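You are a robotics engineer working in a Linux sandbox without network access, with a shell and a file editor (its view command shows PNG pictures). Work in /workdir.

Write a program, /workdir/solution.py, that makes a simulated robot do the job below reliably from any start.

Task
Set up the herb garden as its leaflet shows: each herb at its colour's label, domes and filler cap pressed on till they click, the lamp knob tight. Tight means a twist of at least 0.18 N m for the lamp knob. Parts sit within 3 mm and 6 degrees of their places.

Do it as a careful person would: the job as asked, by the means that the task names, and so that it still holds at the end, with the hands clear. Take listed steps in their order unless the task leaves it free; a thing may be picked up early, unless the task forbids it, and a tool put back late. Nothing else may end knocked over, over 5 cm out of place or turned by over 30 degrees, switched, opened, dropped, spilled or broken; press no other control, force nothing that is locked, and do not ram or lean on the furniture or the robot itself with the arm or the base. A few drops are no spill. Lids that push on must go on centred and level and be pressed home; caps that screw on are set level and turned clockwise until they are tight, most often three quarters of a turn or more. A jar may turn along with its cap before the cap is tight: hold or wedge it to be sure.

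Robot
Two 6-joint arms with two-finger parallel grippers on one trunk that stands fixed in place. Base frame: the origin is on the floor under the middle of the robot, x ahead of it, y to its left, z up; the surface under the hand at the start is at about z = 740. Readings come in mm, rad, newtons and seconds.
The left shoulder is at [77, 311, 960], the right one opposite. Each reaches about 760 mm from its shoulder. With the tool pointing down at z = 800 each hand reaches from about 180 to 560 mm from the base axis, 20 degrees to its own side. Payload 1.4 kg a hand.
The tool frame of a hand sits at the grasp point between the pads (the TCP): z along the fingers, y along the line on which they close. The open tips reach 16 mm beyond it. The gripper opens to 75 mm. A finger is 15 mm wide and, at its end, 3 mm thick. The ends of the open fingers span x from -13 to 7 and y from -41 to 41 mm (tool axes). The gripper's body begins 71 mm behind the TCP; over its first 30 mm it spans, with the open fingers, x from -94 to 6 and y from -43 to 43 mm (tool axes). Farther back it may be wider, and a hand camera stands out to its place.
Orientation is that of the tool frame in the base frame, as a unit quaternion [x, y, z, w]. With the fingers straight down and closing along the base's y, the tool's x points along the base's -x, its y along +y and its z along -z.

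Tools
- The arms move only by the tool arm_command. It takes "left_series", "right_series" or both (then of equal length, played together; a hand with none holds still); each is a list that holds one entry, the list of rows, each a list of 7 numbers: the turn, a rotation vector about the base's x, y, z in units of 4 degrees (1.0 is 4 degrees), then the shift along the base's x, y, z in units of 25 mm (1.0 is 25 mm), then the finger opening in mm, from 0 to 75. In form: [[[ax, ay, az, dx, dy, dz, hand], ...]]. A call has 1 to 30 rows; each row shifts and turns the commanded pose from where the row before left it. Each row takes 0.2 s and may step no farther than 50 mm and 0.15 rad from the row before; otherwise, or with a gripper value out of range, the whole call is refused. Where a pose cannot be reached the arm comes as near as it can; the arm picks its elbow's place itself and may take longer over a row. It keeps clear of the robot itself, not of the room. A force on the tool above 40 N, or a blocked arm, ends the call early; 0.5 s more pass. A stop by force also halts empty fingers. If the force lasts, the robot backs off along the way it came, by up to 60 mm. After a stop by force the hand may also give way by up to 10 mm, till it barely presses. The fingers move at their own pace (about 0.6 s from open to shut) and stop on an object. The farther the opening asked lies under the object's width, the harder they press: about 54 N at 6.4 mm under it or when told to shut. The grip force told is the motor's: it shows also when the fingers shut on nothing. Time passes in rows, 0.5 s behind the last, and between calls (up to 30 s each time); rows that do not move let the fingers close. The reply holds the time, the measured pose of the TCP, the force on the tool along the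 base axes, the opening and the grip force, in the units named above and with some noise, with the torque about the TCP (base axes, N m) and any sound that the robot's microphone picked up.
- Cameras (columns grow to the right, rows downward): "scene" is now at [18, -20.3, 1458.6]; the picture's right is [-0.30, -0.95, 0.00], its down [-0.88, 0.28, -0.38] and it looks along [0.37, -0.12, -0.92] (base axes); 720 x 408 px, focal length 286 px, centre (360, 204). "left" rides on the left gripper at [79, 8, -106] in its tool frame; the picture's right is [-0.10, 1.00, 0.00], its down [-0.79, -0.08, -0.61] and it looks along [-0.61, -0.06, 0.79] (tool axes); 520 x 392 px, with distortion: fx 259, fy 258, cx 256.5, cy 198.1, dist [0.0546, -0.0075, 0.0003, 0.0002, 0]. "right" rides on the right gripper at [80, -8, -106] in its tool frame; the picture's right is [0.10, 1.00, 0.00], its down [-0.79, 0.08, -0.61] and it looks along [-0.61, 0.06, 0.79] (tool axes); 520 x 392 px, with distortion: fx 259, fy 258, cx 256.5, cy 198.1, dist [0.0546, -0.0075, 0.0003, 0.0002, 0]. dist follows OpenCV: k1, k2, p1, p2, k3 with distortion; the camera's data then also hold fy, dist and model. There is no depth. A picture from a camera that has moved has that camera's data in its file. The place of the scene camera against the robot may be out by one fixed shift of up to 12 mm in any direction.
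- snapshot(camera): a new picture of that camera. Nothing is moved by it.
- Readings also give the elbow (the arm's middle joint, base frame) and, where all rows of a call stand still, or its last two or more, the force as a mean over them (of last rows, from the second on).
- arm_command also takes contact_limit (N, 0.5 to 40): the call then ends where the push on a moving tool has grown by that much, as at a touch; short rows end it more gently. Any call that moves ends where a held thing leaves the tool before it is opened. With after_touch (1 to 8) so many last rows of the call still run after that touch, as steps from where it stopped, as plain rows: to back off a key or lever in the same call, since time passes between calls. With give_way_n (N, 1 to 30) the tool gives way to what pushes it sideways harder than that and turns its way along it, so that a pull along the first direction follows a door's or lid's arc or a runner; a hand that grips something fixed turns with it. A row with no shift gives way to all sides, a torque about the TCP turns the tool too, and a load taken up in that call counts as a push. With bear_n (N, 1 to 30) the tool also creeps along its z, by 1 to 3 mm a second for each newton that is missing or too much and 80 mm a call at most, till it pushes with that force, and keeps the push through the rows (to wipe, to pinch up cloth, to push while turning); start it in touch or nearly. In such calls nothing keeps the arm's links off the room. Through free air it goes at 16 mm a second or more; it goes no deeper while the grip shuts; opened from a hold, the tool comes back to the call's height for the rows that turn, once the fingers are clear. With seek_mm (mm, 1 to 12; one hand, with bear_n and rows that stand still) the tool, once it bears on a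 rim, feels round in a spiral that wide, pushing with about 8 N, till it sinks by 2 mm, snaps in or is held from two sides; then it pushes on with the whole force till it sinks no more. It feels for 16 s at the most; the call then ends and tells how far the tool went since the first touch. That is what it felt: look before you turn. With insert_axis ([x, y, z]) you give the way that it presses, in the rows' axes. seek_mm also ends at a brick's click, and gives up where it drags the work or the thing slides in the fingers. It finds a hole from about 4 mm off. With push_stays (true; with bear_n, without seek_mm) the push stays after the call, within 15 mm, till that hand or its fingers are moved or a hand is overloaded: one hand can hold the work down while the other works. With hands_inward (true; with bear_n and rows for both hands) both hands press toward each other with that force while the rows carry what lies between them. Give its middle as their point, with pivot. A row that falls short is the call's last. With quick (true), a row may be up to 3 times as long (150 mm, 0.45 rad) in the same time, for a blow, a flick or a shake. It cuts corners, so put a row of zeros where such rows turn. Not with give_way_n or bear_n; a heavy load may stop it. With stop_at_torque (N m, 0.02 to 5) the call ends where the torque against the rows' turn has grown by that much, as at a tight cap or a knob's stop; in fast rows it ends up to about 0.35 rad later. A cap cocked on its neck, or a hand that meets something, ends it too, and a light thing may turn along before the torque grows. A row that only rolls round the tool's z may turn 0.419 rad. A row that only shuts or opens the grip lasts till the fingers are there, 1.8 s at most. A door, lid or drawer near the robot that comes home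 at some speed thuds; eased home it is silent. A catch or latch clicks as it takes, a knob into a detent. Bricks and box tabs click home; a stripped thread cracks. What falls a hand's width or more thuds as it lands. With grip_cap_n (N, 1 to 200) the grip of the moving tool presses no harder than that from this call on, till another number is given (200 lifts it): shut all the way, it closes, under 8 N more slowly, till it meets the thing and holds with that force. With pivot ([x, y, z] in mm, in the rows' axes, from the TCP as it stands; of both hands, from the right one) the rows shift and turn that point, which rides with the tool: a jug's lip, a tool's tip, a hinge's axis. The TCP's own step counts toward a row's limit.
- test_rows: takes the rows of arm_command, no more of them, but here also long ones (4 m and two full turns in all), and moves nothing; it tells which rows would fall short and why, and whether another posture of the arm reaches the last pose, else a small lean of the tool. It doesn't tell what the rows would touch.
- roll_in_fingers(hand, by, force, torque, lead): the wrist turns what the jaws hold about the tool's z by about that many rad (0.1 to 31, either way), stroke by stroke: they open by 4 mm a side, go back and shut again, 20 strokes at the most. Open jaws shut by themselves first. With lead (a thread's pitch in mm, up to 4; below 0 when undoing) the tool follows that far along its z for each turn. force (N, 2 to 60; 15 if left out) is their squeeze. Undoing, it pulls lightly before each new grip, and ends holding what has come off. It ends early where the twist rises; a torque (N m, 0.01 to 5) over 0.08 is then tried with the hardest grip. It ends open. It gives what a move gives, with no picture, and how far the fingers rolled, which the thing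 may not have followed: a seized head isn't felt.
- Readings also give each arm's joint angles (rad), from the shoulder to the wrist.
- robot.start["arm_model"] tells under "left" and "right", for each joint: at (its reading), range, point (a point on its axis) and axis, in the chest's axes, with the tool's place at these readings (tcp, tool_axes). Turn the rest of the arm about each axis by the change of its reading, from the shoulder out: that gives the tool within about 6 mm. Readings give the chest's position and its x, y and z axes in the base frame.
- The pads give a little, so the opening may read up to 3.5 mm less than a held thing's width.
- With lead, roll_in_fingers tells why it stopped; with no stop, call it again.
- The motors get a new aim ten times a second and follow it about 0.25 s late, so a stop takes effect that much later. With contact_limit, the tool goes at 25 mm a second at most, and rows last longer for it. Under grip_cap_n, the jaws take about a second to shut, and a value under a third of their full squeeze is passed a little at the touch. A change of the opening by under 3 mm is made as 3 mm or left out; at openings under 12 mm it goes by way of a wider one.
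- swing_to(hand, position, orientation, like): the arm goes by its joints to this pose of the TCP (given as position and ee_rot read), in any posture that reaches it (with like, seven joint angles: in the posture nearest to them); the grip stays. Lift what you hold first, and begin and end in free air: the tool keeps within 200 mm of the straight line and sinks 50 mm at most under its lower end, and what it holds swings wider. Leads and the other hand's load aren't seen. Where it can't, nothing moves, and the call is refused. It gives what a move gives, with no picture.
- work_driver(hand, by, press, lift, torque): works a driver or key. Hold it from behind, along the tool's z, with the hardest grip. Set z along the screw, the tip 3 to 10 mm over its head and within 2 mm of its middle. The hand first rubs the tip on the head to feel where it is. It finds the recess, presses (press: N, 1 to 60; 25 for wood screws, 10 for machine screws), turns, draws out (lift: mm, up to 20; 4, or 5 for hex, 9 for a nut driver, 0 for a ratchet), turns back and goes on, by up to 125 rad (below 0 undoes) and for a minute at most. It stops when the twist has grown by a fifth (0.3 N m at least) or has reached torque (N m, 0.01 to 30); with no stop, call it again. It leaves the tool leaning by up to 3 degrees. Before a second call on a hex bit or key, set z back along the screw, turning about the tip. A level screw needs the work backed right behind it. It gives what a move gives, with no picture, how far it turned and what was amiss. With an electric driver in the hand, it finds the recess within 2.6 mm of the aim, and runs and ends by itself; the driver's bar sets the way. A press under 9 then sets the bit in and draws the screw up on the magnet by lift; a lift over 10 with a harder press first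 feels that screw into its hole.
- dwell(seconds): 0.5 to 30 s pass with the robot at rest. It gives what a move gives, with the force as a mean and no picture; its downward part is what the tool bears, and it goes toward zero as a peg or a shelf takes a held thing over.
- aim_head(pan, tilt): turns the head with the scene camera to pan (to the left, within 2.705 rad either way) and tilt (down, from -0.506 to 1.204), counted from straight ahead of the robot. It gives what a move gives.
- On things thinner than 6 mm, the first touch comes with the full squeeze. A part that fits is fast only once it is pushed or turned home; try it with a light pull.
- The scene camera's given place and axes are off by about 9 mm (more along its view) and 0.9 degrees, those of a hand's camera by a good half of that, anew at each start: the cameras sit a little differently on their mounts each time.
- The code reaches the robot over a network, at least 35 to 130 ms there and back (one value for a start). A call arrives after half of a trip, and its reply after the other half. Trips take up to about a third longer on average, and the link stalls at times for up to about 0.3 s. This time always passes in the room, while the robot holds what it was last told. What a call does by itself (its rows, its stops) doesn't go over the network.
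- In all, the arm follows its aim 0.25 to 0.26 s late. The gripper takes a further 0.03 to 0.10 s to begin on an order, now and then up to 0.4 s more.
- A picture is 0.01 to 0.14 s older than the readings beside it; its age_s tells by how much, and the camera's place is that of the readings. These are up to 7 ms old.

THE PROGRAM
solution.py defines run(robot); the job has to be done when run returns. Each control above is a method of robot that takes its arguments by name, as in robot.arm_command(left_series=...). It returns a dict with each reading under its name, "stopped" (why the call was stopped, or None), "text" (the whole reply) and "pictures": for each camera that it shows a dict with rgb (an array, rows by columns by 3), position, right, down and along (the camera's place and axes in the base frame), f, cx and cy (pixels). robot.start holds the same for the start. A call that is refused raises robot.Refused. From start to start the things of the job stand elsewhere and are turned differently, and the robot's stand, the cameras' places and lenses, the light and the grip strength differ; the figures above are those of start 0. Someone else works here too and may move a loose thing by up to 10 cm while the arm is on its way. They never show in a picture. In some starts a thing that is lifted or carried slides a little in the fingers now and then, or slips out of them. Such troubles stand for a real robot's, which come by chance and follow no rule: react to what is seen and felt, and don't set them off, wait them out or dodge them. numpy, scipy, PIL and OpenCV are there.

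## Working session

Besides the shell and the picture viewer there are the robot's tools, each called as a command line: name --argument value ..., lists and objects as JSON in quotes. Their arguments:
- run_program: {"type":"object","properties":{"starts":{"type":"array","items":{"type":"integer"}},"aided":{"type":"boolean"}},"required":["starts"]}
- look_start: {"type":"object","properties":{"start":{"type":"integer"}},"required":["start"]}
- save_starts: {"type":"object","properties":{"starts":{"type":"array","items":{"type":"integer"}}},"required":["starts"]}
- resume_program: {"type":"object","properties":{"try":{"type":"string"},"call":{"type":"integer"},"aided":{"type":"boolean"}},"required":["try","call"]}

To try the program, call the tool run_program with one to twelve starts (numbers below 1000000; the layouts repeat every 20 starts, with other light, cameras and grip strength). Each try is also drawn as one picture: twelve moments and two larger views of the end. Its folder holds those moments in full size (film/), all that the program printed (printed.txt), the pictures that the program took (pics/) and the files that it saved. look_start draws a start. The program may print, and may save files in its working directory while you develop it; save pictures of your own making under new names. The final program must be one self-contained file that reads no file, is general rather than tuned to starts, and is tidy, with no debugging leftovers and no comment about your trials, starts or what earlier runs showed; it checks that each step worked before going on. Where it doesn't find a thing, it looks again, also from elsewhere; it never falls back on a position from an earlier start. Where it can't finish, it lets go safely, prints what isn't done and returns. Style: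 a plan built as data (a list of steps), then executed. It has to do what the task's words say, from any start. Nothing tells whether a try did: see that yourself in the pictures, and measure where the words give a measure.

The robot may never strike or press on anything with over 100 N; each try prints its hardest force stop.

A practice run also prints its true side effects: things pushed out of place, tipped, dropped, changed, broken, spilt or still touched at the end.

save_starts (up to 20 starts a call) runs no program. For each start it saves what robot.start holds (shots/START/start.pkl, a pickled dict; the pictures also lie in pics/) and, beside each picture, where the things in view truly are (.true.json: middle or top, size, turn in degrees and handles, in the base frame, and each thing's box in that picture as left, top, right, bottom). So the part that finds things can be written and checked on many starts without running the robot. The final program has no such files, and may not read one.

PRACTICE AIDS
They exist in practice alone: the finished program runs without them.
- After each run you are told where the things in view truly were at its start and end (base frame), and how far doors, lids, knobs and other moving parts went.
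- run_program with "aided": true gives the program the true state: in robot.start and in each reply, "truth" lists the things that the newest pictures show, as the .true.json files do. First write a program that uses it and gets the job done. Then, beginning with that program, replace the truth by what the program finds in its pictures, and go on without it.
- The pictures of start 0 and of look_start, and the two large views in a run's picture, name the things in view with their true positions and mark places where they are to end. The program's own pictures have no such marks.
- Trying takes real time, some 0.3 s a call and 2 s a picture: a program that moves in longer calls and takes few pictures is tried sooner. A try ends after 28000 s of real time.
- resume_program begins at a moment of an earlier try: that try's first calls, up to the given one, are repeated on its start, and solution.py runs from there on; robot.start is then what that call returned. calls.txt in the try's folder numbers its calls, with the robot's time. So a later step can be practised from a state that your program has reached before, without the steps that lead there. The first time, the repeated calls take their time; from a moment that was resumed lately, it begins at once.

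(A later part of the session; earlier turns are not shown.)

```bash
cd /workdir; cat src/h_trouble.py src/i_job.py; cat dev/harness.py dev/st.sh dev/lk.py dev/ed.py
```

```text
from h_skills import *

# ---------------------------------------------------------------- after a trouble


def glance(bench, place, height, aside):
    """A view from so high over a place, turned aside from the arm's own direction: the picture, and what hides things."""
    arm = bench.nearest(place)
    only(bench, arm)
    arm.opening = 75
    yaw = aside + np.degrees(np.arctan2(*(place[:2] - arm.chain.points[0, :2])[::-1]))
    travel(bench, arm, pose(place + height * UP, pointing(yaw, 0)))
    bench.look(arm)
    return bench.picture, bench.standing() + hand_parts(arm.pose, arm.width)


def rate(thing, T, views, spread):
    """(merit, pose) of a guess at a thing's pose, once it is fitted to some views."""
    guess = Thing(thing.name, T, thing.shape)
    views = [(picture, [guess], screens) for picture, screens in views]
    fit(views, [Freedom([guess], spread)], (5, 4, 3), (3, 2), placed=False)
    merits = []
    for view in views:
        share, count = Outline(*view, True).agreement()[guess]
        merits.append(share * count / (count + 6) + 0.6 * max(likeness(view[0], guess.shape, guess.pose[None], 0)[0], 0.3))
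    return np.mean(merits), guess.pose


def guesses(bench, thing, view, place, reach, likely=()):
    """The best (merit, pose) that a view offers for a thing, within reach of a place or at one of the likely poses."""
    relief, poses = Relief(bench), list(likely)
    for stance in thing.kind.stances():
        folds = thing.kind.folds if abs(stance[2, 2]) > 0.9 else 1
        found = search(view[0], thing.shape, folds, raised(stance, bench.level), *np.clip(place[:2] + [[-reach], [reach]], *REGION),
                       1, lambda T: relief.ground(T, thing.shape))
        poses += [T for score, T in found[:3] if score > 0.2]
    rated = [rate(thing, T, [view], loose(3, 1, 2, 6)) for T in poses]
    twins = [other.middle for other in bench.standing() if other.name == thing.name]
    rated = [(merit, T) for merit, T in rated if all(np.linalg.norm(carry(T, thing.shape.middle) - at) > 15 for at in twins)]
    return sorted(rated, key=lambda pair: -pair[0])[:5]


def seek(bench, thing, likely=()):
    """Looks for a lost thing, from where it was last outward, and makes sure of it from a second side."""
    likely = [thing.pose, *likely] + ([thing.stand.pose] if thing.stand else [])
    last = np.r_[np.clip(thing.middle[:2], *bench.extent), bench.level + 30]
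    places = [np.array((x, y, last[2])) for x in np.linspace(*bench.extent[:, 0], 5)[1::2] for y in np.linspace(*bench.extent[:, 1], 9)[1::2]]
    places = [last] + sorted(places, key=lambda place: np.linalg.norm(place - last))
    for k, place in enumerate(places[:1] + places + places[1:]):
        aside = 30 * (-1) ** (k + k // (len(places) + 1))
        view = glance(bench, place, 120, aside)
        rated = guesses(bench, thing, view, place, 150, likely)
        print("  glance", place, [round(float(merit), 2) for merit, _ in rated])
        if rated and rated[0][0] > 0.75:
            place = carry(rated[0][1], thing.shape.middle)
            second = glance(bench, place, 85, -aside)
            rated += guesses(bench, thing, second, place, 25)
            merit, T = max((rate(thing, T, [view, second], loose(4, 4, 6, 8)) for _, T in rated), key=lambda pair: pair[0])
            print("  second", round(merit, 2), T[:3, 3], round(lean_of(T)))
            if merit > 0.85:
                thing.pose, thing.lost = T, False
                if lean_of(T) < 8 and abs(T[2, 3] - bench.level) < 4:
                    thing.pose = lying(T, bench.level)
                return True
    return False


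def rid(bench, arm):
    """Leaves what the arm holds on a free place; failing that, on whatever is under it."""
    thing = arm.held
    if thing.name == "tank":
        thing.pose = lying(thing.pose, bench.level)
        return let_go(arm)
    relief, grasp = Relief(bench, [thing]), Grasp(arm, inverse(arm.grasp), arm.width)
    for tipped in (0, 85, -85, 180):
        for _, place in free_places(bench, relief, thing, grasp, tipped):
            return put_down(bench, arm, place)
    drop = thing.pose[2, 3] - thing.shape.depth(thing.pose) - bench.level - relief.ground([thing.pose], thing.shape)[0]
    arm.follow(arm.line(raised(arm.pose, -max(drop, 0)), 6))
    thing.lost = True
    let_go(arm)


def recover(bench, keep=None, likely=()):
    """Frees the hands of all but the thing to keep, and finds what is lost."""
    for arm in bench.arms:
        if arm.held and arm.held is not keep:
            rid(bench, arm)
        if not arm.held and arm.opening == 0:
            let_go(arm)
    for thing in bench.things:
        if thing.lost and not seek(bench, thing, likely):
            if not (thing.shape.clear and likely):
                raise Trouble(f"the {thing.name} is not to be found")
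            thing.pose, thing.lost = likely[0], False      # clear plastic doesn't show on the deck: it is felt for


def fetch(bench, thing, goal, rise):
    """Picks a thing up to bring it to the goal, after setting it upright and within reach if need be."""
    for _ in range(5):
        if thing.upright and choose_grasp(bench, thing, goal, rise):
            break
        grasp = take(bench, thing, lambda: choose_turn(bench, thing))
        put_down(bench, grasp.arm, grasp.goal)
        recover(bench)
    return take(bench, thing, lambda: thing.upright and choose_grasp(bench, thing, goal, rise))
from h_trouble import *

# ---------------------------------------------------------------- the job

BEHIND = pose((178, 0, 0))                                # where the deck waits, from the tank


@dataclasses.dataclass
class Joint:
    """How a part goes onto its host. It enters `depth` mm above its seat, aimed to `within` mm, and may be pushed in
    with `push` N while it is held. rest is where it settles under its own weight, if that differs from the seat."""
    part: str
    seat: np.ndarray
    depth: float
    within: float
    push: float = 6
    clicks: bool = False
    host: str = "tank"
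    rest: np.ndarray = None


def hold_deck(bench):
    """The arm that holds the deck, which it picks up if need be."""
    deck = bench.one("deck")
    recover(bench, deck)
    holders = [arm for arm in bench.arms if arm.held is deck]
    return holders[0] if holders else fetch(bench, deck, raised(bench.site @ BEHIND, RIM), 0).arm


def lift_deck(bench):
    arm = hold_deck(bench)
    travel(bench, arm, raised(pose((0, arm.sign * 215, 0)) @ bench.site, 25) @ inverse(arm.grasp))


def bring_tank(bench):
    """Changes the tank's place for the deck's, where both hands reach all of it."""
    recover(bench, bench.one("deck"))
    if apart(bench.one("tank").pose, bench.site) > 15:
        draw_tank(bench, bench.site)
    if apart(bench.one("tank").pose, bench.site) > 20:
        raise Trouble("the tank has not come near enough")


def leave_deck(bench):
    put_down(bench, hold_deck(bench), bench.one("tank").pose @ BEHIND)


def return_tank(bench):
    recover(bench)
    push_tank(bench, bench.home)
    if apart(bench.one("tank").pose, bench.home) > 30:
        raise Trouble("the tank is not back in its place")


def rests_at(part, T):
    miss = inverse(T) @ part.pose
    turned = abs(np.sin(np.radians(yaw_of(miss) * part.kind.folds / 2)))
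    return np.linalg.norm(miss[:3, 3]) < 3.5 and lean_of(miss) < 6 and turned < 0.1


def fit_in(bench, part, host, joint):
    """Fetches a part, puts it into its seat and sees that it rests there. Tells which arm did it."""
    grasp = fetch(bench, part, host.pose @ joint.seat, joint.depth + 15)
    arm, turn = grasp.arm, pose(turn=about("z", yaw_of(inverse(host.pose @ joint.seat) @ grasp.goal)))
    if part.name == "deck":
        host.shape = TANK_IN_SHADE
    insert(bench, arm, host, joint.seat @ turn, joint.depth, joint.within, joint.push)
    left_at, rest = part.pose, (joint.seat if joint.rest is None else joint.rest) @ turn
    part.pose = host.pose @ rest
    let_go(arm)
    share, count = bench.look(arm, host, part)[part]
    print(" placed", part.name, round(share, 2), count, between(host.pose @ rest, part.pose) * np.repeat([1, 57.3], 3))
    if not part.shape.clear and count > 20 and (share < 0.55 or not rests_at(part, host.pose @ rest)):
        part.pose, part.lost = left_at, True
        raise Trouble(f"the {part.name} is not in its place")
    return arm


def build(bench, joint):
    """Builds one part on, unless it is on already."""
    host, rest = bench.one(joint.host), joint.seat if joint.rest is None else joint.rest
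    name = bench.herbs[HOLES.index(tuple(rest[:2, 3]))] if joint.part == "plug" else joint.part

    def distance(thing):
        return np.linalg.norm(between(thing.pose, host.pose @ rest)[:2])

    if any(thing.host and distance(thing) < 20 for thing in bench.named(name)):
        return
    recover(bench, likely=[host.pose @ T for T in [rest] + [pose((*hole, rest[2, 3])) for hole in HOLES]])
    part = min((thing for thing in bench.named(name) if not thing.host), key=distance)
    arm = bench.nearest(part.middle) if rests_at(part, host.pose @ rest) else fit_in(bench, part, host, joint)
    if name == "deck":
        move(bench.group(host), lying(part.pose, bench.level) @ inverse(host.pose))
    part.host, part.pose = host, host.pose @ rest
    try:
        for force in (24, 36):
            if joint.clicks and not bench.clicked():
                press(bench, arm, part, host, force)
    finally:
        part.host = None if joint.clicks and not bench.clicked() else host
    if not part.host:
        rid(bench, take(bench, part, lambda: choose_grasp(bench, part, part.pose, 30), blind=True).arm)
        raise Trouble(f"the {name} does not click")
    bench.hush()


def tighten(bench, joint):
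    build(bench, joint)
    recover(bench)
    screw(bench, bench.one(joint.part))


def clear_hands(bench):
    for arm in bench.arms:
        if arm.held:
            rid(bench, arm)
        if arm.opening == 0:
            let_go(arm)
        park(bench, arm)


KNOB = Joint("knob", pose((85.8, 0, 24.4), about("y", 2.3)), 8, 0.5, push=3, host="lamp")
PLAN = [
    ("find the parts", Bench.survey),
    ("lift the deck aside", lift_deck),
    ("draw the tank within reach", bring_tank),
    ("leave the deck behind the tank", leave_deck),
    ("filter into the tank", build, Joint("filter", pose((*FILTER_POCKET, FLOOR)), 11.7, 0.6, push=24)),
    ("pump into the tank", build, Joint("pump", pose((*PUMP_POCKET, FLOOR)), 10, 0.6, push=13)),
    ("deck onto the tank", build, Joint("deck", pose((0, 0, 51)), 7, 0.6)),
    ("filler cap pressed on", build, Joint("cap", pose((*FILLER, 55)), 8, 0.5, push=0, clicks=True)),
    *[("basket into the deck", build, Joint("basket", pose((*hole, 25)), 38, 1.5)) for hole in HOLES],
    *[("herb at its label", build, Joint("plug", pose((*hole, 28.7)), 44, 1.2, push=3)) for hole in HOLES],
    *[("dome pressed on", build, Joint("dome", pose((*hole, 65.8)), 7, 0.6, push=0, clicks=True)) for hole in HOLES],
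    ("mast into its socket", build, Joint("mast", pose((*SOCKET, 12)), 44, 0.5, push=24)),
    ("lamp onto the mast", build, Joint("lamp", pose((0, 0, 147.6)), 18, 0.5, rest=pose((-1.3, 0, 143.2), about("y", -3.3)))),
    ("knob onto its screw", build, KNOB),
    ("knob tight", tighten, KNOB),
    ("garden back to the tank's place", return_tank),
]


def attempt(bench, words, action, *arguments):
    """Does one step; after a trouble the step begins again from how things then stand."""
    for _ in range(6):
        try:
            action(bench, *arguments)
            return True
        except (Trouble, bench.robot.Refused) as trouble:
            print(f"{words}: {trouble}")
    return False


def run(robot):
    bench = Bench(robot)
    undone = [step[0] for step in itertools.dropwhile(lambda step: attempt(bench, *step), PLAN)]
    if not attempt(bench, "hands clear", clear_hands):
        undone.append("hands clear")
    print("not done: " + "; ".join(undone) if undone else "the herb garden is set up")
import sys,os,pickle,time,traceback,io,re; sys.path[:0]=['/workdir/src']
import numpy as np, cv2
import i_job as J
from i_job import *
from vis import draw,frame_of,NAMES
import h_skills,f_bench,h_trouble,g_way
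np.set_printoptions(precision=1,suppress=True,linewidth=200)
LOG=None
def short(s): return re.sub(r' +',' ',s).replace('[ ','[').replace(' ]',']').replace('-0. ','0 ').replace('. ',' ').replace('.]',']')
def log(*a): print(*a,file=LOG or sys.stdout,flush=True)
class Proxy:
    def __init__(s,r): s.r=r; s.start=r.start; s.Refused=r.Refused; s.n=0; s.truth=None; s.clock=0
    def __getattr__(s,k):
        f=getattr(s.r,k)
        def g(**kw):
            s.n+=1; rep=f(**kw)
            if rep.get('truth') is not None: s.truth=rep['truth']['things'] if isinstance(rep['truth'],dict) else rep['truth']
            s.clock=rep.get('clock',s.clock)
            for l in rep['text'].split('\n'):
                if any(w in l.lower() for w in('heard','crack','out of reach','click','thud','snap')): log('  SOUND',s.n,l[:300])
            if rep.get('stopped'): log('  STOP',s.n,rep['stopped'])
            s.last=rep
            return rep
        return g
SH={**{('s',n):k.shape for n,k in KIT.items()},**{('k',n):k for n,k in KIT.items()},('s','shade'):TANK_IN_SHADE}; ID={id(v):k for k,v in SH.items()}
def dumps(B):
    f=io.BytesIO(); p=pickle.Pickler(f); p.persistent_id=lambda o:'robot' if o is B.robot else 'none' if isinstance(o,Picture) else ID.get(id(o)); p.dump(B); return f.getvalue()
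def loads(b,R):
    p=pickle.Unpickler(io.BytesIO(b)); p.persistent_load=lambda k:R if k=='robot' else None if k=='none' else SH[k]; return p.load()
def true_of(truth,t,F):
    c=[carry(F,e['centre']) for e in truth or [] if e['name'].startswith(NAMES.get(t.name,'?'))]
    return min(c,key=lambda p:np.linalg.norm(p-t.middle)) if c else None
def pack(raw): return {**{k:v for k,v in raw.items() if k!='rgb'},'rgb':cv2.imencode('.png',np.asarray(raw['rgb']))[1]}
def unpack(raw): return {**raw,'rgb':cv2.imdecode(raw['rgb'],1)}
_look=Bench.look; D=np.repeat([1,57.3],3)
def look(B,arm,focus=None,placed=None):
    R=B.robot; p0=arm.pose; g0=arm.grasp; f0=focus.pose if focus else None; before=dumps(B)
    sh=_look(B,arm,focus,placed)
    f=sys._getframe(1)
    while f.f_code.co_name in('servo','behold','<lambda>'): f=f.f_back
    s='%d %.0fs %s %s tcp%s y%.0f t%.0f fix%s w%.1f %.2f'%(R.n,R.clock,f.f_code.co_name,arm.side[0],arm.pose[:3,3].round(),yaw_of(arm.pose),np.degrees(np.arcsin(arm.pose[2,0]))*-1,between(p0,arm.pose)*D,arm.width,share_of(sh,B.standing(),100)[0])
    if focus: s+=' | %s %.2f/%d d%s'%(focus.name,*share_of(sh,B.group(focus)),(between(f0,focus.pose)*D)[[0,1,5]])
    part=arm.held or placed
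    if part:
        s+=' | %s %.2f/%d'%(part.name,*sh[part])
        if arm.held and np.abs(g0-arm.grasp).max()>1e-4: s+=' SLID%s'%(between(g0,arm.grasp)*D)
        rel=inverse(B.named('tank')[0].pose)@part.pose; s+=' rel%s'%(rel[:3,3])
    for t in (focus,part):
        if t is not None and hasattr(B,'F') and true_of(R.truth,t,B.F) is not None and t.name not in('tank','lamp'): s+=' E:%s%s'%(t.name[:3],t.middle-true_of(R.truth,t,B.F))
    log(short(s))
    if LOG:
        os.makedirs('looks',exist_ok=True)
        ix=lambda t:None if t is None else B.things.index(t)
        pickle.dump((pack(R.last['pictures'][arm.side]),before,B.arms.index(arm),ix(focus),ix(placed),R.truth),open('looks/%04d.pkl'%R.n,'wb'))
    return sh
Bench.look=look
_snap=Bench.snap
def snap(B,c):
    p=_snap(B,c)
    if LOG and sys._getframe(1).f_code.co_name=='survey':
        os.makedirs('looks',exist_ok=True); pickle.dump((pack(B.robot.last['pictures'][c]),dumps(B),c,B.robot.truth),open('looks/s%04d.pkl'%B.robot.n,'wb'))
    return p
Bench.snap=snap
_print=print
def both(*a,**k):
    log('P',short(' '.join(map(str,a))))
    if LOG and not str(a[0]).startswith(' '): _print(str(a[0])[:110])
J.print=h_skills.print=f_bench.print=h_trouble.print=g_way.print=both
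def main(robot,resume=None,first=0,last=99,after=None,before=None,file=None):
    global LOG
    LOG=open('log.txt','w'); R=Proxy(robot); t0=time.time()
    try:
        if resume: b,R.n=pickle.load(open(f'/workdir/runs/{resume}/state{file or first}.pkl','rb')); B=loads(b,R)
        else: B=Bench(R); pickle.dump(dict(R.start),open('start.pkl','wb'))
        if before: before(B)
        for k,step in list(enumerate(J.PLAN))+[(len(J.PLAN),None)]:
            if k<first: continue
            if k==1: B.F,*q=frame_of([(t.name,t.pose) for t in B.things]); log('survey level %.1f'%B.level,np.array(q),[carry(inverse(B.F),t.pose[:3,3]) for t in B.named('mat')])
            pickle.dump((dumps(B),R.n),open(f'state{k}.pkl','wb')); log('== STEP',k,'call',R.n,step and step[0])
            if k>last or step is None: break
            if not J.attempt(B,*step): print('GAVE UP at',k,step[0]); break
        if after: after(B)
        J.attempt(B,'clear',J.clear_hands)
    except Exception: traceback.print_exc(limit=-3,file=sys.stdout); log(traceback.format_exc())
    print('calls',R.n,'clock %.0f real %.0f'%(R.clock,time.time()-t0))
#!/bin/bash
# st.sh RUN_START step [maxlines] [width]
awk -v s="$2" '/^== STEP/{p=($3==s)} p' /workdir/runs/$(printf %03d ${1%_*})_start${1#*_}/log.txt | sed -E 's/ fix\[([^ ]+ [^ ]+ [^ ]+)[^]]*\]/ f[\1]/' | cut -c1-${4:-200} | head -${3:-40}
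"""lk.py RUN n... : redo these looks with the present code and draw them (n suffixed with r: raw picture)"""
import sys,glob
from harness import *
from vis import grid
class Fake:
    n=clock=0
    def snapshot(s,camera): s.last=dict(text='',pictures={camera:s.raw}); return s.last
def load(run,n):
    raw,b,k,f,p,truth=pickle.load(open('%s/looks/%04d.pkl'%(run,n),'rb')); R=Fake(); R.raw,R.truth,R.n=unpack(raw),truth,n; B=loads(b,R)
    return B,B.arms[k],None if f is None else B.things[f],None if p is None else B.things[p]
def path(r): return glob.glob('/workdir/runs/%s_start%s'%(r.split('_')[0].zfill(3),r.split('_')[1]))[0]
if __name__=='__main__':
    ims=[]
    for n in sys.argv[2:]:
        B,a,f,p=load(path(sys.argv[1]),int(n.rstrip('r'))); B.look(a,f,p)
        o=Outline(B.picture,B.standing()+[a.held]*bool(a.held),hand_parts(a.pose,a.width),True)
        if n[-1]=='r': o.rows=o.rows[:0]
        im=draw(o,1.5 if len(sys.argv)<7 else 1); cv2.putText(im,n,(5,25),0,0.9,(0,255,255),2); ims.append(im)
    cv2.imwrite('/workdir/pics/m.png',grid(ims,2 if len(ims)<5 else 3))
def edit(path,*pairs):
    path='/workdir/'+path; s=open(path).read()
    for a,b in zip(pairs[::2],pairs[1::2]):
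        assert a in s,(path,a)
        s=s.replace(a,b)
    open(path,'w').write(s)
```

```bash
cd /workdir; ls runs | tail -14; cp -r src /tmp/src_025
```

```text
022_start0
023_start0
024_start1
024_start13
024_start14
024_start15
024_start16
024_start17
024_start18
024_start19
024_start2
024_start3
024_start4
024_start5
```

run_program --starts '[0,2,4,5,6,7,8,9,10,11,12,13]' --aided true

```text
start 0: the program ran to its end; ended at 1398 s after 896 calls; force stops 0; side effects: none; picture: runs/025_start0/film.png
truly, at the start (base frame, mm): water pump middle [510.0, 265.0, 771.0], turned -90.0 degrees; pump filter middle [510.0, 191.0, 766.0], turned -90.0 degrees; grow deck middle [393.0, -40.0, 763.0], turned -90.0 degrees; grow basket middle [434.0, 265.0, 773.0], turned -90.0 degrees; basil plug middle [357.0, 118.0, 777.0], turned -90.0 degrees; grow basket middle [434.0, 191.0, 773.0], turned -90.0 degrees; dill plug middle [417.0, 118.0, 777.0], turned -90.0 degrees; grow basket middle [362.0, 265.0, 773.0], turned -90.0 degrees; thyme plug middle [477.0, 118.0, 777.0], turned -90.0 degrees; grow basket middle [362.0, 191.0, 773.0], turned -90.0 degrees; chive plug middle [537.0, 118.0, 777.0], turned -90.0 degrees; lamp mast middle [617.0, 125.0, 833.0], turned -90.0 degrees; grow lamp middle [570.0, -280.0, 762.0], turned -90.0 degrees; filler cap middle [582.0, 265.0, 759.0], turned -90.0 degrees; grow dome middle [360.0, -215.0, 767.0], turned -90.0 degrees; grow dome middle [360.0, -297.0, 767.0], turned -90.0 degrees
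truly, at the end (base frame, mm): grow deck middle [398.0, -35.0, 814.0], turned -89.0 degrees; grow basket middle [372.0, 16.0, 798.0], turned -104.0 degrees; grow basket middle [434.0, -87.0, 798.0], turned -105.0 degrees; dill plug middle [434.0, -87.0, 806.0], turned -104.0 degrees; grow basket middle [373.0, -87.0, 798.0], turned -123.0 degrees; thyme plug middle [372.0, 16.0, 806.0], turned -84.0 degrees; grow basket middle [433.0, 17.0, 798.0], turned -90.0 degrees; chive plug middle [373.0, -88.0, 806.0], turned -43.0 degrees; lamp mast middle [482.0, -35.0, 845.0], turned -89.0 degrees; grow lamp middle [429.0, -35.0, 910.0], turned -90.0 degrees; filler cap middle [354.0, -36.0, 814.0], turned -105.0 degrees; grow dome middle [373.0, -87.0, 833.0], turned -75.0 degrees; grow dome middle [434.0, -87.0, 833.0], turned -75.0 degrees; grow dome middle [372.0, 16.0, 833.0], turned -76.0 degrees; lamp knob middle [480.0, -35.0, 924.0], turned -122.0 degrees; dryer ball middle [597.0, 395.0, 772.0], turned -90.0 degrees
garden back to the tank's place: the right hand does not get to the tank
garden back to the tank's place: the right hand does not get to the tank
garden back to the tank's place: the right hand does not get to the tank
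garden back to the tank's place: the right hand does not get to the tank
garden back to the tank's place: the right hand does not get to the tank
garden back to the tank's place: the right hand does not get to the tank
GAVE UP at 24 garden back to the tank's place
calls 896 clock 1398 real 3105

start 2: the program ran to its end; ended at 1328 s after 809 calls; force stops 0; side effects: none; picture: runs/025_start2/film.png
truly, at the start (base frame, mm): water pump middle [510.0, 265.0, 771.0], turned -90.0 degrees; pump filter middle [510.0, 191.0, 766.0], turned -90.0 degrees; grow deck middle [393.0, -40.0, 763.0], turned -90.0 degrees; grow basket middle [434.0, 265.0, 773.0], turned -90.0 degrees; basil plug middle [357.0, 118.0, 777.0], turned -90.0 degrees; grow basket middle [434.0, 191.0, 773.0], turned -90.0 degrees; dill plug middle [417.0, 118.0, 777.0], turned -90.0 degrees; grow basket middle [362.0, 265.0, 773.0], turned -90.0 degrees; thyme plug middle [477.0, 118.0, 777.0], turned -90.0 degrees; grow basket middle [362.0, 191.0, 773.0], turned -90.0 degrees; chive plug middle [537.0, 118.0, 777.0], turned -90.0 degrees; lamp mast middle [617.0, 125.0, 833.0], turned -90.0 degrees; grow lamp middle [570.0, -280.0, 762.0], turned -90.0 degrees; filler cap middle [582.0, 265.0, 759.0], turned -90.0 degrees; grow dome middle [360.0, -215.0, 767.0], turned -90.0 degrees; grow dome middle [360.0, -297.0, 767.0], turned -90.0 degrees
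truly, at the end (base frame, mm): grow deck middle [552.0, -29.0, 814.0], turned -89.0 degrees; grow basket middle [526.0, 23.0, 798.0], turned -104.0 degrees; basil plug middle [587.0, 24.0, 806.0], turned -89.0 degrees; grow basket middle [590.0, -80.0, 798.0], turned -102.0 degrees; dill plug middle [590.0, -80.0, 806.0], turned -100.0 degrees; grow basket middle [527.0, -82.0, 798.0], turned -121.0 degrees; thyme plug middle [526.0, 23.0, 806.0], turned -89.0 degrees; grow basket middle [587.0, 23.0, 798.0], turned -89.0 degrees; chive plug middle [528.0, -82.0, 806.0], turned -42.0 degrees; lamp mast middle [636.0, -29.0, 845.0], turned -89.0 degrees; grow lamp middle [582.0, -29.0, 910.0], turned -90.0 degrees; filler cap middle [508.0, -30.0, 814.0], turned -120.0 degrees; grow dome middle [587.0, 23.0, 833.0], turned -75.0 degrees; grow dome middle [527.0, -82.0, 833.0], turned -74.0 degrees; grow dome middle [590.0, -80.0, 833.0], turned -74.0 degrees; grow dome middle [526.0, 23.0, 833.0], turned -74.0 degrees
calls 809 clock 1328 real 3157

start 4: the program ran to its end; ended at 1352 s after 840 calls; force stops 0; side effects: none; picture: runs/025_start4/film.png
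truly, at the start (base frame, mm): water pump middle [510.0, 265.0, 771.0], turned -90.0 degrees; pump filter middle [510.0, 191.0, 766.0], turned -90.0 degrees; grow deck middle [393.0, -40.0, 763.0], turned -90.0 degrees; grow basket middle [434.0, 265.0, 773.0], turned -90.0 degrees; basil plug middle [357.0, 118.0, 777.0], turned -90.0 degrees; grow basket middle [434.0, 191.0, 773.0], turned -90.0 degrees; dill plug middle [417.0, 118.0, 777.0], turned -90.0 degrees; grow basket middle [362.0, 265.0, 773.0], turned -90.0 degrees; thyme plug middle [477.0, 118.0, 777.0], turned -90.0 degrees; grow basket middle [362.0, 191.0, 773.0], turned -90.0 degrees; chive plug middle [537.0, 118.0, 777.0], turned -90.0 degrees; lamp mast middle [617.0, 125.0, 833.0], turned -90.0 degrees; grow lamp middle [570.0, -280.0, 762.0], turned -90.0 degrees; filler cap middle [582.0, 265.0, 759.0], turned -90.0 degrees; grow dome middle [360.0, -215.0, 767.0], turned -90.0 degrees; grow dome middle [360.0, -297.0, 767.0], turned -90.0 degrees
truly, at the end (base frame, mm): grow deck middle [559.0, -31.0, 814.0], turned -88.0 degrees; grow basket middle [530.0, 19.0, 798.0], turned -103.0 degrees; basil plug middle [592.0, 22.0, 806.0], turned -88.0 degrees; grow basket middle [535.0, -84.0, 798.0], turned -118.0 degrees; thyme plug middle [530.0, 19.0, 806.0], turned -89.0 degrees; grow basket middle [592.0, 22.0, 798.0], turned -89.0 degrees; chive plug middle [535.0, -84.0, 806.0], turned -41.0 degrees; lamp mast middle [642.0, -27.0, 845.0], turned -88.0 degrees; grow lamp middle [589.0, -29.0, 910.0], turned -88.0 degrees; filler cap middle [515.0, -33.0, 814.0], turned -103.0 degrees; grow dome middle [592.0, 22.0, 833.0], turned -89.0 degrees; grow dome middle [535.0, -84.0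, 833.0], turned -70.0 degrees; grow dome middle [530.0, 19.0, 833.0], turned -58.0 degrees; lamp knob middle [641.0, -27.0, 924.0], turned -168.0 degrees; dryer ball middle [597.0, 395.0, 772.0], turned -90.0 degrees; wooden tray middle [590.0, -480.0, 756.0], turned -90.0 degrees
calls 840 clock 1352 real 3093

start 5: the program ran to its end; ended at 1577 s after 971 calls; force stops 0; side effects: none; picture: runs/025_start5/film.png
truly, at the start (base frame, mm): water pump middle [510.0, 265.0, 771.0], turned -90.0 degrees; pump filter middle [510.0, 191.0, 766.0], turned -90.0 degrees; grow deck middle [393.0, -40.0, 763.0], turned -90.0 degrees; grow basket middle [434.0, 265.0, 773.0], turned -90.0 degrees; basil plug middle [357.0, 118.0, 777.0], turned -90.0 degrees; grow basket middle [434.0, 191.0, 773.0], turned -90.0 degrees; dill plug middle [417.0, 118.0, 777.0], turned -90.0 degrees; grow basket middle [362.0, 265.0, 773.0], turned -90.0 degrees; thyme plug middle [477.0, 118.0, 777.0], turned -90.0 degrees; grow basket middle [362.0, 191.0, 773.0], turned -90.0 degrees; chive plug middle [537.0, 118.0, 777.0], turned -90.0 degrees; lamp mast middle [617.0, 125.0, 833.0], turned -90.0 degrees; grow lamp middle [570.0, -280.0, 762.0], turned -90.0 degrees; filler cap middle [582.0, 265.0, 759.0], turned -90.0 degrees; grow dome middle [360.0, -215.0, 767.0], turned -90.0 degrees; grow dome middle [360.0, -297.0, 767.0], turned -90.0 degrees
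truly, at the end (base frame, mm): grow deck middle [566.0, -23.0, 814.0], turned -88.0 degrees; grow basket middle [539.0, 28.0, 798.0], turned -104.0 degrees; basil plug middle [600.0, 31.0, 806.0], turned -80.0 degrees; grow basket middle [604.0, -73.0, 798.0], turned -103.0 degrees; dill plug middle [604.0, -73.0, 806.0], turned -103.0 degrees; grow basket middle [542.0, -76.0, 798.0], turned -117.0 degrees; thyme plug middle [539.0, 28.0, 806.0], turned -89.0 degrees; grow basket middle [600.0, 31.0, 798.0], turned -86.0 degrees; chive plug middle [542.0, -76.0, 806.0], turned -40.0 degrees; lamp mast middle [649.0, -19.0, 845.0], turned -88.0 degrees; grow lamp middle [596.0, -20.0, 910.0], turned -89.0 degrees; filler cap middle [522.0, -24.0, 814.0], turned -103.0 degrees; grow dome middle [600.0, 31.0, 833.0], turned -89.0 degrees; grow dome middle [542.0, -76.0, 833.0], turned -88.0 degrees; grow dome middle [604.0, -73.0, 833.0], turned -72.0 degrees; grow dome middle [539.0, 28.0, 833.0], turned -59.0 degrees
herb at its label: the tank is not where it was
herb at its label: the tank is not where it was
dome pressed on: the dome does not click
mast into its socket: the left hand does not get to the tank
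calls 971 clock 1577 real 3679

start 6: the program ran to its end; ended at 1324 s after 785 calls; force stops 0; side effects: none; picture: runs/025_start6/film.png
truly, at the start (base frame, mm): water pump middle [510.0, 265.0, 771.0], turned -90.0 degrees; pump filter middle [510.0, 191.0, 766.0], turned -90.0 degrees; grow deck middle [393.0, -40.0, 763.0], turned -90.0 degrees; grow basket middle [434.0, 265.0, 773.0], turned -90.0 degrees; basil plug middle [357.0, 118.0, 777.0], turned -90.0 degrees; grow basket middle [434.0, 191.0, 773.0], turned -90.0 degrees; dill plug middle [417.0, 118.0, 777.0], turned -90.0 degrees; grow basket middle [362.0, 265.0, 773.0], turned -90.0 degrees; thyme plug middle [477.0, 118.0, 777.0], turned -90.0 degrees; grow basket middle [362.0, 191.0, 773.0], turned -90.0 degrees; chive plug middle [537.0, 118.0, 777.0], turned -90.0 degrees; lamp mast middle [617.0, 125.0, 833.0], turned -90.0 degrees; grow lamp middle [570.0, -280.0, 762.0], turned -90.0 degrees; filler cap middle [582.0, 265.0, 759.0], turned -90.0 degrees; grow dome middle [360.0, -215.0, 767.0], turned -90.0 degrees; grow dome middle [360.0, -297.0, 767.0], turned -90.0 degrees
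truly, at the end (base frame, mm): grow deck middle [548.0, -28.0, 814.0], turned -90.0 degrees; grow basket middle [522.0, 24.0, 798.0], turned -106.0 degrees; basil plug middle [584.0, 25.0, 806.0], turned -112.0 degrees; grow basket middle [583.0, 24.0, 798.0], turned -161.0 degrees; dill plug middle [583.0, -80.0, 806.0], turned -106.0 degrees; grow basket middle [522.0, -80.0, 798.0], turned -121.0 degrees; thyme plug middle [522.0, 24.0, 806.0], turned -93.0 degrees; grow basket middle [584.0, -80.0, 798.0], turned -122.0 degrees; chive plug middle [522.0, -80.0, 806.0], turned -46.0 degrees; lamp mast middle [631.0, -29.0, 845.0], turned -90.0 degrees; grow lamp middle [578.0, -28.0, 910.0], turned -91.0 degrees; filler cap middle [504.0, -28.0, 814.0], turned -102.0 degrees; grow dome middle [583.0, 24.0, 833.0], turned -101.0 degrees; grow dome middle [522.0, -80.0, 833.0], turned -76.0 degrees; grow dome middle [584.0, -80.0, 833.0], turned -76.0 degrees; grow dome middle [522.0, 24.0, 833.0], turned -61.0 degrees
calls 785 clock 1324 real 3222

start 7: the program ran to its end; ended at 1570 s after 1074 calls; force stops 0; side effects: none; picture: runs/025_start7/film.png
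truly, at the start (base frame, mm): water pump middle [510.0, 265.0, 771.0], turned -90.0 degrees; pump filter middle [510.0, 191.0, 766.0], turned -90.0 degrees; grow deck middle [393.0, -40.0, 763.0], turned -90.0 degrees; grow basket middle [434.0, 265.0, 773.0], turned -90.0 degrees; basil plug middle [357.0, 118.0, 777.0], turned -90.0 degrees; grow basket middle [434.0, 191.0, 773.0], turned -90.0 degrees; dill plug middle [417.0, 118.0, 777.0], turned -90.0 degrees; grow basket middle [362.0, 265.0, 773.0], turned -90.0 degrees; thyme plug middle [477.0, 118.0, 777.0], turned -90.0 degrees; grow basket middle [362.0, 191.0, 773.0], turned -90.0 degrees; chive plug middle [537.0, 118.0, 777.0], turned -90.0 degrees; lamp mast middle [617.0, 125.0, 833.0], turned -90.0 degrees; grow lamp middle [570.0, -280.0, 762.0], turned -90.0 degrees; filler cap middle [582.0, 265.0, 759.0], turned -90.0 degrees; grow dome middle [360.0, -215.0, 767.0], turned -90.0 degrees; grow dome middle [360.0, -297.0, 767.0], turned -90.0 degrees
truly, at the end (base frame, mm): grow deck middle [554.0, -30.0, 814.0], turned -86.0 degrees; grow basket middle [525.0, 20.0, 798.0], turned -98.0 degrees; basil plug middle [586.0, 24.0, 806.0], turned -88.0 degrees; grow basket middle [594.0, -80.0, 798.0], turned -100.0 degrees; dill plug middle [594.0, -80.0, 806.0], turned -100.0 degrees; grow basket middle [532.0, -84.0, 798.0], turned -109.0 degrees; thyme plug middle [525.0, 20.0, 806.0], turned -86.0 degrees; grow basket middle [586.0, 24.0, 798.0], turned -86.0 degrees; chive plug middle [533.0, -84.0, 806.0], turned -39.0 degrees; grow lamp middle [584.0, -27.0, 910.0], turned -86.0 degrees; filler cap middle [510.0, -34.0, 814.0], turned -116.0 degrees; grow dome middle [586.0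, 24.0, 833.0], turned -87.0 degrees; grow dome middle [532.0, -84.0, 833.0], turned -66.0 degrees; grow dome middle [594.0, -80.0, 833.0], turned -71.0 degrees; grow dome middle [525.0, 20.0, 833.0], turned -56.0 degrees; lamp knob middle [636.0, -24.0, 924.0], turned -145.0 degrees
lamp onto the mast: the lamp has slipped out of the fingers
knob onto its screw: the left hand does not get to the lamp
knob onto its screw: the left hand does not get to the lamp
knob tight: the right hand does not get to the lamp
knob tight: the right hand does not get to the lamp
garden back to the tank's place: the right hand does not get to the tank
garden back to the tank's place: the right hand does not get to the tank
garden back to the tank's place: the right hand does not get to the tank
garden back to the tank's place: the right hand does not get to the tank
calls 1074 clock 1570 real 3578

start 8: the program ran to its end; ended at 1271 s after 756 calls; force stops 0; side effects: none; picture: runs/025_start8/film.png
truly, at the start (base frame, mm): water pump middle [510.0, 265.0, 771.0], turned -90.0 degrees; pump filter middle [510.0, 191.0, 766.0], turned -90.0 degrees; grow deck middle [393.0, -40.0, 763.0], turned -90.0 degrees; grow basket middle [434.0, 265.0, 773.0], turned -90.0 degrees; basil plug middle [357.0, 118.0, 777.0], turned -90.0 degrees; grow basket middle [434.0, 191.0, 773.0], turned -90.0 degrees; dill plug middle [417.0, 118.0, 777.0], turned -90.0 degrees; grow basket middle [362.0, 265.0, 773.0], turned -90.0 degrees; thyme plug middle [477.0, 118.0, 777.0], turned -90.0 degrees; grow basket middle [362.0, 191.0, 773.0], turned -90.0 degrees; chive plug middle [537.0, 118.0, 777.0], turned -90.0 degrees; lamp mast middle [617.0, 125.0, 833.0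], turned -90.0 degrees; grow lamp middle [570.0, -280.0, 762.0], turned -90.0 degrees; filler cap middle [582.0, 265.0, 759.0], turned -90.0 degrees; grow dome middle [360.0, -215.0, 767.0], turned -90.0 degrees; grow dome middle [360.0, -297.0, 767.0], turned -90.0 degrees
truly, at the end (base frame, mm): grow deck middle [579.0, -34.0, 814.0], turned -89.0 degrees; grow basket middle [552.0, 17.0, 798.0], turned -90.0 degrees; basil plug middle [613.0, 18.0, 806.0], turned -90.0 degrees; grow basket middle [616.0, -86.0, 798.0], turned -111.0 degrees; grow basket middle [554.0, -87.0, 798.0], turned -120.0 degrees; thyme plug middle [551.0, 17.0, 806.0], turned -86.0 degrees; grow basket middle [614.0, 18.0, 798.0], turned -89.0 degrees; chive plug middle [554.0, -87.0, 806.0], turned -43.0 degrees; lamp mast middle [663.0, -33.0, 845.0], turned -89.0 degrees; grow lamp middle [610.0, -33.0, 910.0], turned -90.0 degrees; filler cap middle [535.0, -35.0, 814.0], turned -120.0 degrees; grow dome middle [614.0, 18.0, 833.0], turned -75.0 degrees; grow dome middle [554.0, -87.0, 833.0], turned -75.0 degrees; grow dome middle [552.0, 17.0, 833.0], turned -76.0 degrees; lamp knob middle [661.0, -33.0, 924.0], turned -123.0 degrees; dryer ball middle [597.0, 395.0, 772.0], turned -90.0 degrees
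calls 756 clock 1271 real 2927

start 9: the program ran to its end; ended at 1409 s after 875 calls; force stops 0; side effects: none; picture: runs/025_start9/film.png
truly, at the start (base frame, mm): water pump middle [510.0, 265.0, 771.0], turned -90.0 degrees; pump filter middle [510.0, 191.0, 766.0], turned -90.0 degrees; grow deck middle [393.0, -40.0, 763.0], turned -90.0 degrees; grow basket middle [434.0, 265.0, 773.0], turned -90.0 degrees; basil plug middle [357.0, 118.0, 777.0], turned -90.0 degrees; grow basket middle [434.0, 191.0, 773.0], turned -90.0 degrees; dill plug middle [417.0, 118.0, 777.0], turned -90.0 degrees; grow basket middle [362.0, 265.0, 773.0], turned -90.0 degrees; thyme plug middle [477.0, 118.0, 777.0], turned -90.0 degrees; grow basket middle [362.0, 191.0, 773.0], turned -90.0 degrees; chive plug middle [537.0, 118.0, 777.0], turned -90.0 degrees; lamp mast middle [617.0, 125.0, 833.0], turned -90.0 degrees; grow lamp middle [570.0, -280.0, 762.0], turned -90.0 degrees; filler cap middle [582.0, 265.0, 759.0], turned -90.0 degrees; grow dome middle [360.0, -215.0, 767.0], turned -90.0 degrees; grow dome middle [360.0, -297.0, 767.0], turned -90.0 degrees
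truly, at the end (base frame, mm): grow deck middle [555.0, -36.0, 814.0], turned -89.0 degrees; grow basket middle [527.0, 15.0, 798.0], turned -105.0 degrees; basil plug middle [589.0, 16.0, 806.0], turned -90.0 degrees; grow basket middle [591.0, -87.0, 798.0], turned -133.0 degrees; dill plug middle [591.0, -87.0, 806.0], turned -119.0 degrees; grow basket middle [530.0, -89.0, 798.0], turned -117.0 degrees; thyme plug middle [527.0, 16.0, 806.0], turned -89.0 degrees; grow basket middle [589.0, 17.0, 798.0], turned -91.0 degrees; chive plug middle [530.0, -89.0, 806.0], turned -36.0 degrees; lamp mast middle [638.0, -34.0, 845.0], turned -89.0 degrees; grow lamp middle [585.0, -36.0, 910.0], turned -89.0 degrees; filler cap middle [511.0, -37.0, 814.0], turned -120.0 degrees; grow dome middle [589.0, 17.0, 833.0], turned -90.0 degrees; grow dome middle [530.0, -89.0, 833.0], turned -75.0 degrees; grow dome middle [591.0, -87.0, 833.0], turned -75.0 degrees; grow dome middle [527.0, 15.0, 833.0], turned -70.0 degrees
calls 875 clock 1409 real 3432

start 10: the program ran to its end; ended at 1316 s after 800 calls; force stops 0; side effects: none; picture: runs/025_start10/film.png
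truly, at the start (base frame, mm): water pump middle [510.0, 265.0, 771.0], turned -90.0 degrees; pump filter middle [510.0, 191.0, 766.0], turned -90.0 degrees; grow deck middle [393.0, -40.0, 763.0], turned -90.0 degrees; grow basket middle [434.0, 265.0, 773.0], turned -90.0 degrees; basil plug middle [357.0, 118.0, 777.0], turned -90.0 degrees; grow basket middle [434.0, 191.0, 773.0], turned -90.0 degrees; dill plug middle [417.0, 118.0, 777.0], turned -90.0 degrees; grow basket middle [362.0, 265.0, 773.0], turned -90.0 degrees; thyme plug middle [477.0, 118.0, 777.0], turned -90.0 degrees; grow basket middle [362.0, 191.0, 773.0], turned -90.0 degrees; chive plug middle [537.0, 118.0, 777.0], turned -90.0 degrees; lamp mast middle [617.0, 125.0, 833.0], turned -90.0 degrees; grow lamp middle [570.0, -280.0, 762.0], turned -90.0 degrees; filler cap middle [582.0, 265.0, 759.0], turned -90.0 degrees; grow dome middle [360.0, -215.0, 767.0], turned -90.0 degrees; grow dome middle [360.0, -297.0, 767.0], turned -90.0 degrees
truly, at the end (base frame, mm): grow deck middle [543.0, -34.0, 814.0], turned -90.0 degrees; grow basket middle [517.0, 18.0, 798.0], turned -100.0 degrees; basil plug middle [578.0, 18.0, 806.0], turned -90.0 degrees; grow basket middle [579.0, -86.0, 798.0], turned -120.0 degrees; dill plug middle [579.0, -86.0, 806.0], turned -106.0 degrees; grow basket middle [518.0, -87.0, 798.0], turned -122.0 degrees; thyme plug middle [517.0, 18.0, 806.0], turned -90.0 degrees; grow basket middle [578.0, 18.0, 798.0], turned -71.0 degrees; chive plug middle [517.0, -86.0, 806.0], turned -39.0 degrees; lamp mast middle [626.0, -35.0, 845.0], turned -90.0 degrees; grow lamp middle [573.0, -34.0, 910.0], turned -90.0 degrees; filler cap middle [499.0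, -35.0, 814.0], turned -105.0 degrees; grow dome middle [578.0, 18.0, 833.0], turned -90.0 degrees; grow dome middle [518.0, -87.0, 833.0], turned -74.0 degrees; grow dome middle [579.0, -86.0, 833.0], turned -74.0 degrees; grow dome middle [517.0, 18.0, 833.0], turned -60.0 degrees
calls 800 clock 1316 real 3232

start 11: the program ran to its end; ended at 386 s after 278 calls; force stops 0; side effects: none; picture: runs/025_start11/film.png
truly, at the start (base frame, mm): water pump middle [510.0, 265.0, 771.0], turned -90.0 degrees; pump filter middle [510.0, 191.0, 766.0], turned -90.0 degrees; grow deck middle [393.0, -40.0, 763.0], turned -90.0 degrees; grow basket middle [434.0, 265.0, 773.0], turned -90.0 degrees; basil plug middle [357.0, 118.0, 777.0], turned -90.0 degrees; grow basket middle [434.0, 191.0, 773.0], turned -90.0 degrees; dill plug middle [417.0, 118.0, 777.0], turned -90.0 degrees; grow basket middle [362.0, 265.0, 773.0], turned -90.0 degrees; thyme plug middle [477.0, 118.0, 777.0], turned -90.0 degrees; grow basket middle [362.0, 191.0, 773.0], turned -90.0 degrees; chive plug middle [537.0, 118.0, 777.0], turned -90.0 degrees; lamp mast middle [617.0, 125.0, 833.0], turned -90.0 degrees; grow lamp middle [570.0, -280.0, 762.0], turned -90.0 degrees; filler cap middle [582.0, 265.0, 759.0], turned -90.0 degrees; grow dome middle [360.0, -215.0, 767.0], turned -90.0 degrees; grow dome middle [360.0, -297.0, 767.0], turned -90.0 degrees
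truly, at the end (base frame, mm): water pump middle [389.0, -10.0, 777.0], turned -84.0 degrees; pump filter middle [394.0, -55.0, 772.0], turned -83.0 degrees; grow deck middle [506.0, -128.0, 793.0], turned -150.0 degrees; grow basket middle [434.0, 265.0, 773.0], turned -90.0 degrees; basil plug middle [357.0, 118.0, 777.0], turned -90.0 degrees; grow basket middle [434.0, 191.0, 773.0], turned -90.0 degrees; dill plug middle [417.0, 118.0, 777.0], turned -90.0 degrees; grow basket middle [362.0, 265.0, 773.0], turned -90.0 degrees; thyme plug middle [477.0, 118.0, 777.0], turned -90.0 degrees; grow basket middle [362.0, 191.0, 773.0], turned -90.0 degrees; chive plug middle [537.0, 118.0, 777.0], turned -90.0 degrees; lamp mast middle [617.0, 125.0, 833.0], turned -90.0 degrees; grow lamp middle [570.0, -280.0, 762.0], turned -90.0 degrees; filler cap middle [582.0, 265.0, 759.0], turned -90.0 degrees; grow dome middle [360.0, -215.0, 767.0], turned -90.0 degrees; grow dome middle [360.0, -297.0, 767.0], turned -90.0 degrees
deck onto the tank: the right hand does not get to the tank
deck onto the tank: the right arm does not reach
deck onto the tank: the right arm does not reach
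deck onto the tank: the right arm does not reach
deck onto the tank: the right arm does not reach
deck onto the tank: the right arm does not reach
GAVE UP at 6 deck onto the tank
calls 278 clock 386 real 819

start 12: the program ran to its end; ended at 1240 s after 766 calls; force stops 0; side effects: none; picture: runs/025_start12/film.png
truly, at the start (base frame, mm): water pump middle [510.0, 265.0, 771.0], turned -90.0 degrees; pump filter middle [510.0, 191.0, 766.0], turned -90.0 degrees; grow deck middle [393.0, -40.0, 763.0], turned -90.0 degrees; grow basket middle [434.0, 265.0, 773.0], turned -90.0 degrees; basil plug middle [357.0, 118.0, 777.0], turned -90.0 degrees; grow basket middle [434.0, 191.0, 773.0], turned -90.0 degrees; dill plug middle [417.0, 118.0, 777.0], turned -90.0 degrees; grow basket middle [362.0, 265.0, 773.0], turned -90.0 degrees; thyme plug middle [477.0, 118.0, 777.0], turned -90.0 degrees; grow basket middle [362.0, 191.0, 773.0], turned -90.0 degrees; chive plug middle [537.0, 118.0, 777.0], turned -90.0 degrees; lamp mast middle [617.0, 125.0, 833.0], turned -90.0 degrees; grow lamp middle [570.0, -280.0, 762.0], turned -90.0 degrees; filler cap middle [582.0, 265.0, 759.0], turned -90.0 degrees; grow dome middle [360.0, -215.0, 767.0], turned -90.0 degrees; grow dome middle [360.0, -297.0, 767.0], turned -90.0 degrees
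truly, at the end (base frame, mm): grow deck middle [569.0, -31.0, 814.0], turned -88.0 degrees; grow basket middle [541.0, 20.0, 798.0], turned -118.0 degrees; basil plug middle [602.0, 22.0, 806.0], turned -91.0 degrees; grow basket middle [606.0, -81.0, 798.0], turned -103.0 degrees; grow basket middle [544.0, -84.0, 798.0], turned -121.0 degrees; thyme plug middle [541.0, 21.0, 806.0], turned -89.0 degrees; grow basket middle [603.0, 22.0, 798.0], turned -91.0 degrees; chive plug middle [544.0, -84.0, 806.0], turned -44.0 degrees; lamp mast middle [653.0, -28.0, 845.0], turned -88.0 degrees; grow lamp middle [600.0, -29.0, 910.0], turned -89.0 degrees; filler cap middle [525.0, -32.0, 814.0], turned -120.0 degrees; grow dome middle [603.0, 22.0, 833.0], turned -89.0 degrees; grow dome middle [544.0, -84.0, 833.0], turned -74.0 degrees; grow dome middle [541.0, 20.0, 833.0], turned -59.0 degrees; lamp knob middle [651.0, -28.0, 924.0], turned -130.0 degrees; dryer ball middle [597.0, 395.0, 772.0], turned -90.0 degrees
calls 766 clock 1240 real 2786

start 13: the program ran to its end; ended at 1365 s after 842 calls; force stops 0; side effects: none; picture: runs/025_start13/film.png
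truly, at the start (base frame, mm): water pump middle [510.0, 265.0, 771.0], turned -90.0 degrees; pump filter middle [510.0, 191.0, 766.0], turned -90.0 degrees; grow deck middle [393.0, -40.0, 763.0], turned -90.0 degrees; grow basket middle [434.0, 265.0, 773.0], turned -90.0 degrees; basil plug middle [357.0, 118.0, 777.0], turned -90.0 degrees; grow basket middle [434.0, 191.0, 773.0], turned -90.0 degrees; dill plug middle [417.0, 118.0, 777.0], turned -90.0 degrees; grow basket middle [362.0, 265.0, 773.0], turned -90.0 degrees; thyme plug middle [477.0, 118.0, 777.0], turned -90.0 degrees; grow basket middle [362.0, 191.0, 773.0], turned -90.0 degrees; chive plug middle [537.0, 118.0, 777.0], turned -90.0 degrees; lamp mast middle [617.0, 125.0, 833.0], turned -90.0 degrees; grow lamp middle [570.0, -280.0, 762.0], turned -90.0 degrees; filler cap middle [582.0, 265.0, 759.0], turned -90.0 degrees; grow dome middle [360.0, -215.0, 767.0], turned -90.0 degrees; grow dome middle [360.0, -297.0, 767.0], turned -90.0 degrees
truly, at the end (base frame, mm): grow deck middle [587.0, -34.0, 814.0], turned -89.0 degrees; grow basket middle [560.0, 17.0, 798.0], turned -103.0 degrees; basil plug middle [622.0, 19.0, 806.0], turned -89.0 degrees; grow basket middle [563.0, -86.0, 798.0], turned -120.0 degrees; thyme plug middle [560.0, 16.0, 806.0], turned -88.0 degrees; grow basket middle [622.0, 19.0, 798.0], turned -88.0 degrees; chive plug middle [563.0, -87.0, 806.0], turned -43.0 degrees; lamp mast middle [671.0, -32.0, 845.0], turned -89.0 degrees; grow lamp middle [618.0, -33.0, 910.0], turned -89.0 degrees; filler cap middle [544.0, -35.0, 814.0], turned -104.0 degrees; grow dome middle [622.0, 19.0, 833.0], turned -74.0 degrees; grow dome middle [563.0, -86.0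, 833.0], turned -74.0 degrees; grow dome middle [560.0, 17.0, 833.0], turned -74.0 degrees; lamp knob middle [670.0, -32.0, 924.0], turned -138.0 degrees; dryer ball middle [597.0, 395.0, 772.0], turned -90.0 degrees; wooden tray middle [590.0, -480.0, 756.0], turned -90.0 degrees
calls 842 clock 1365 real 3030
```

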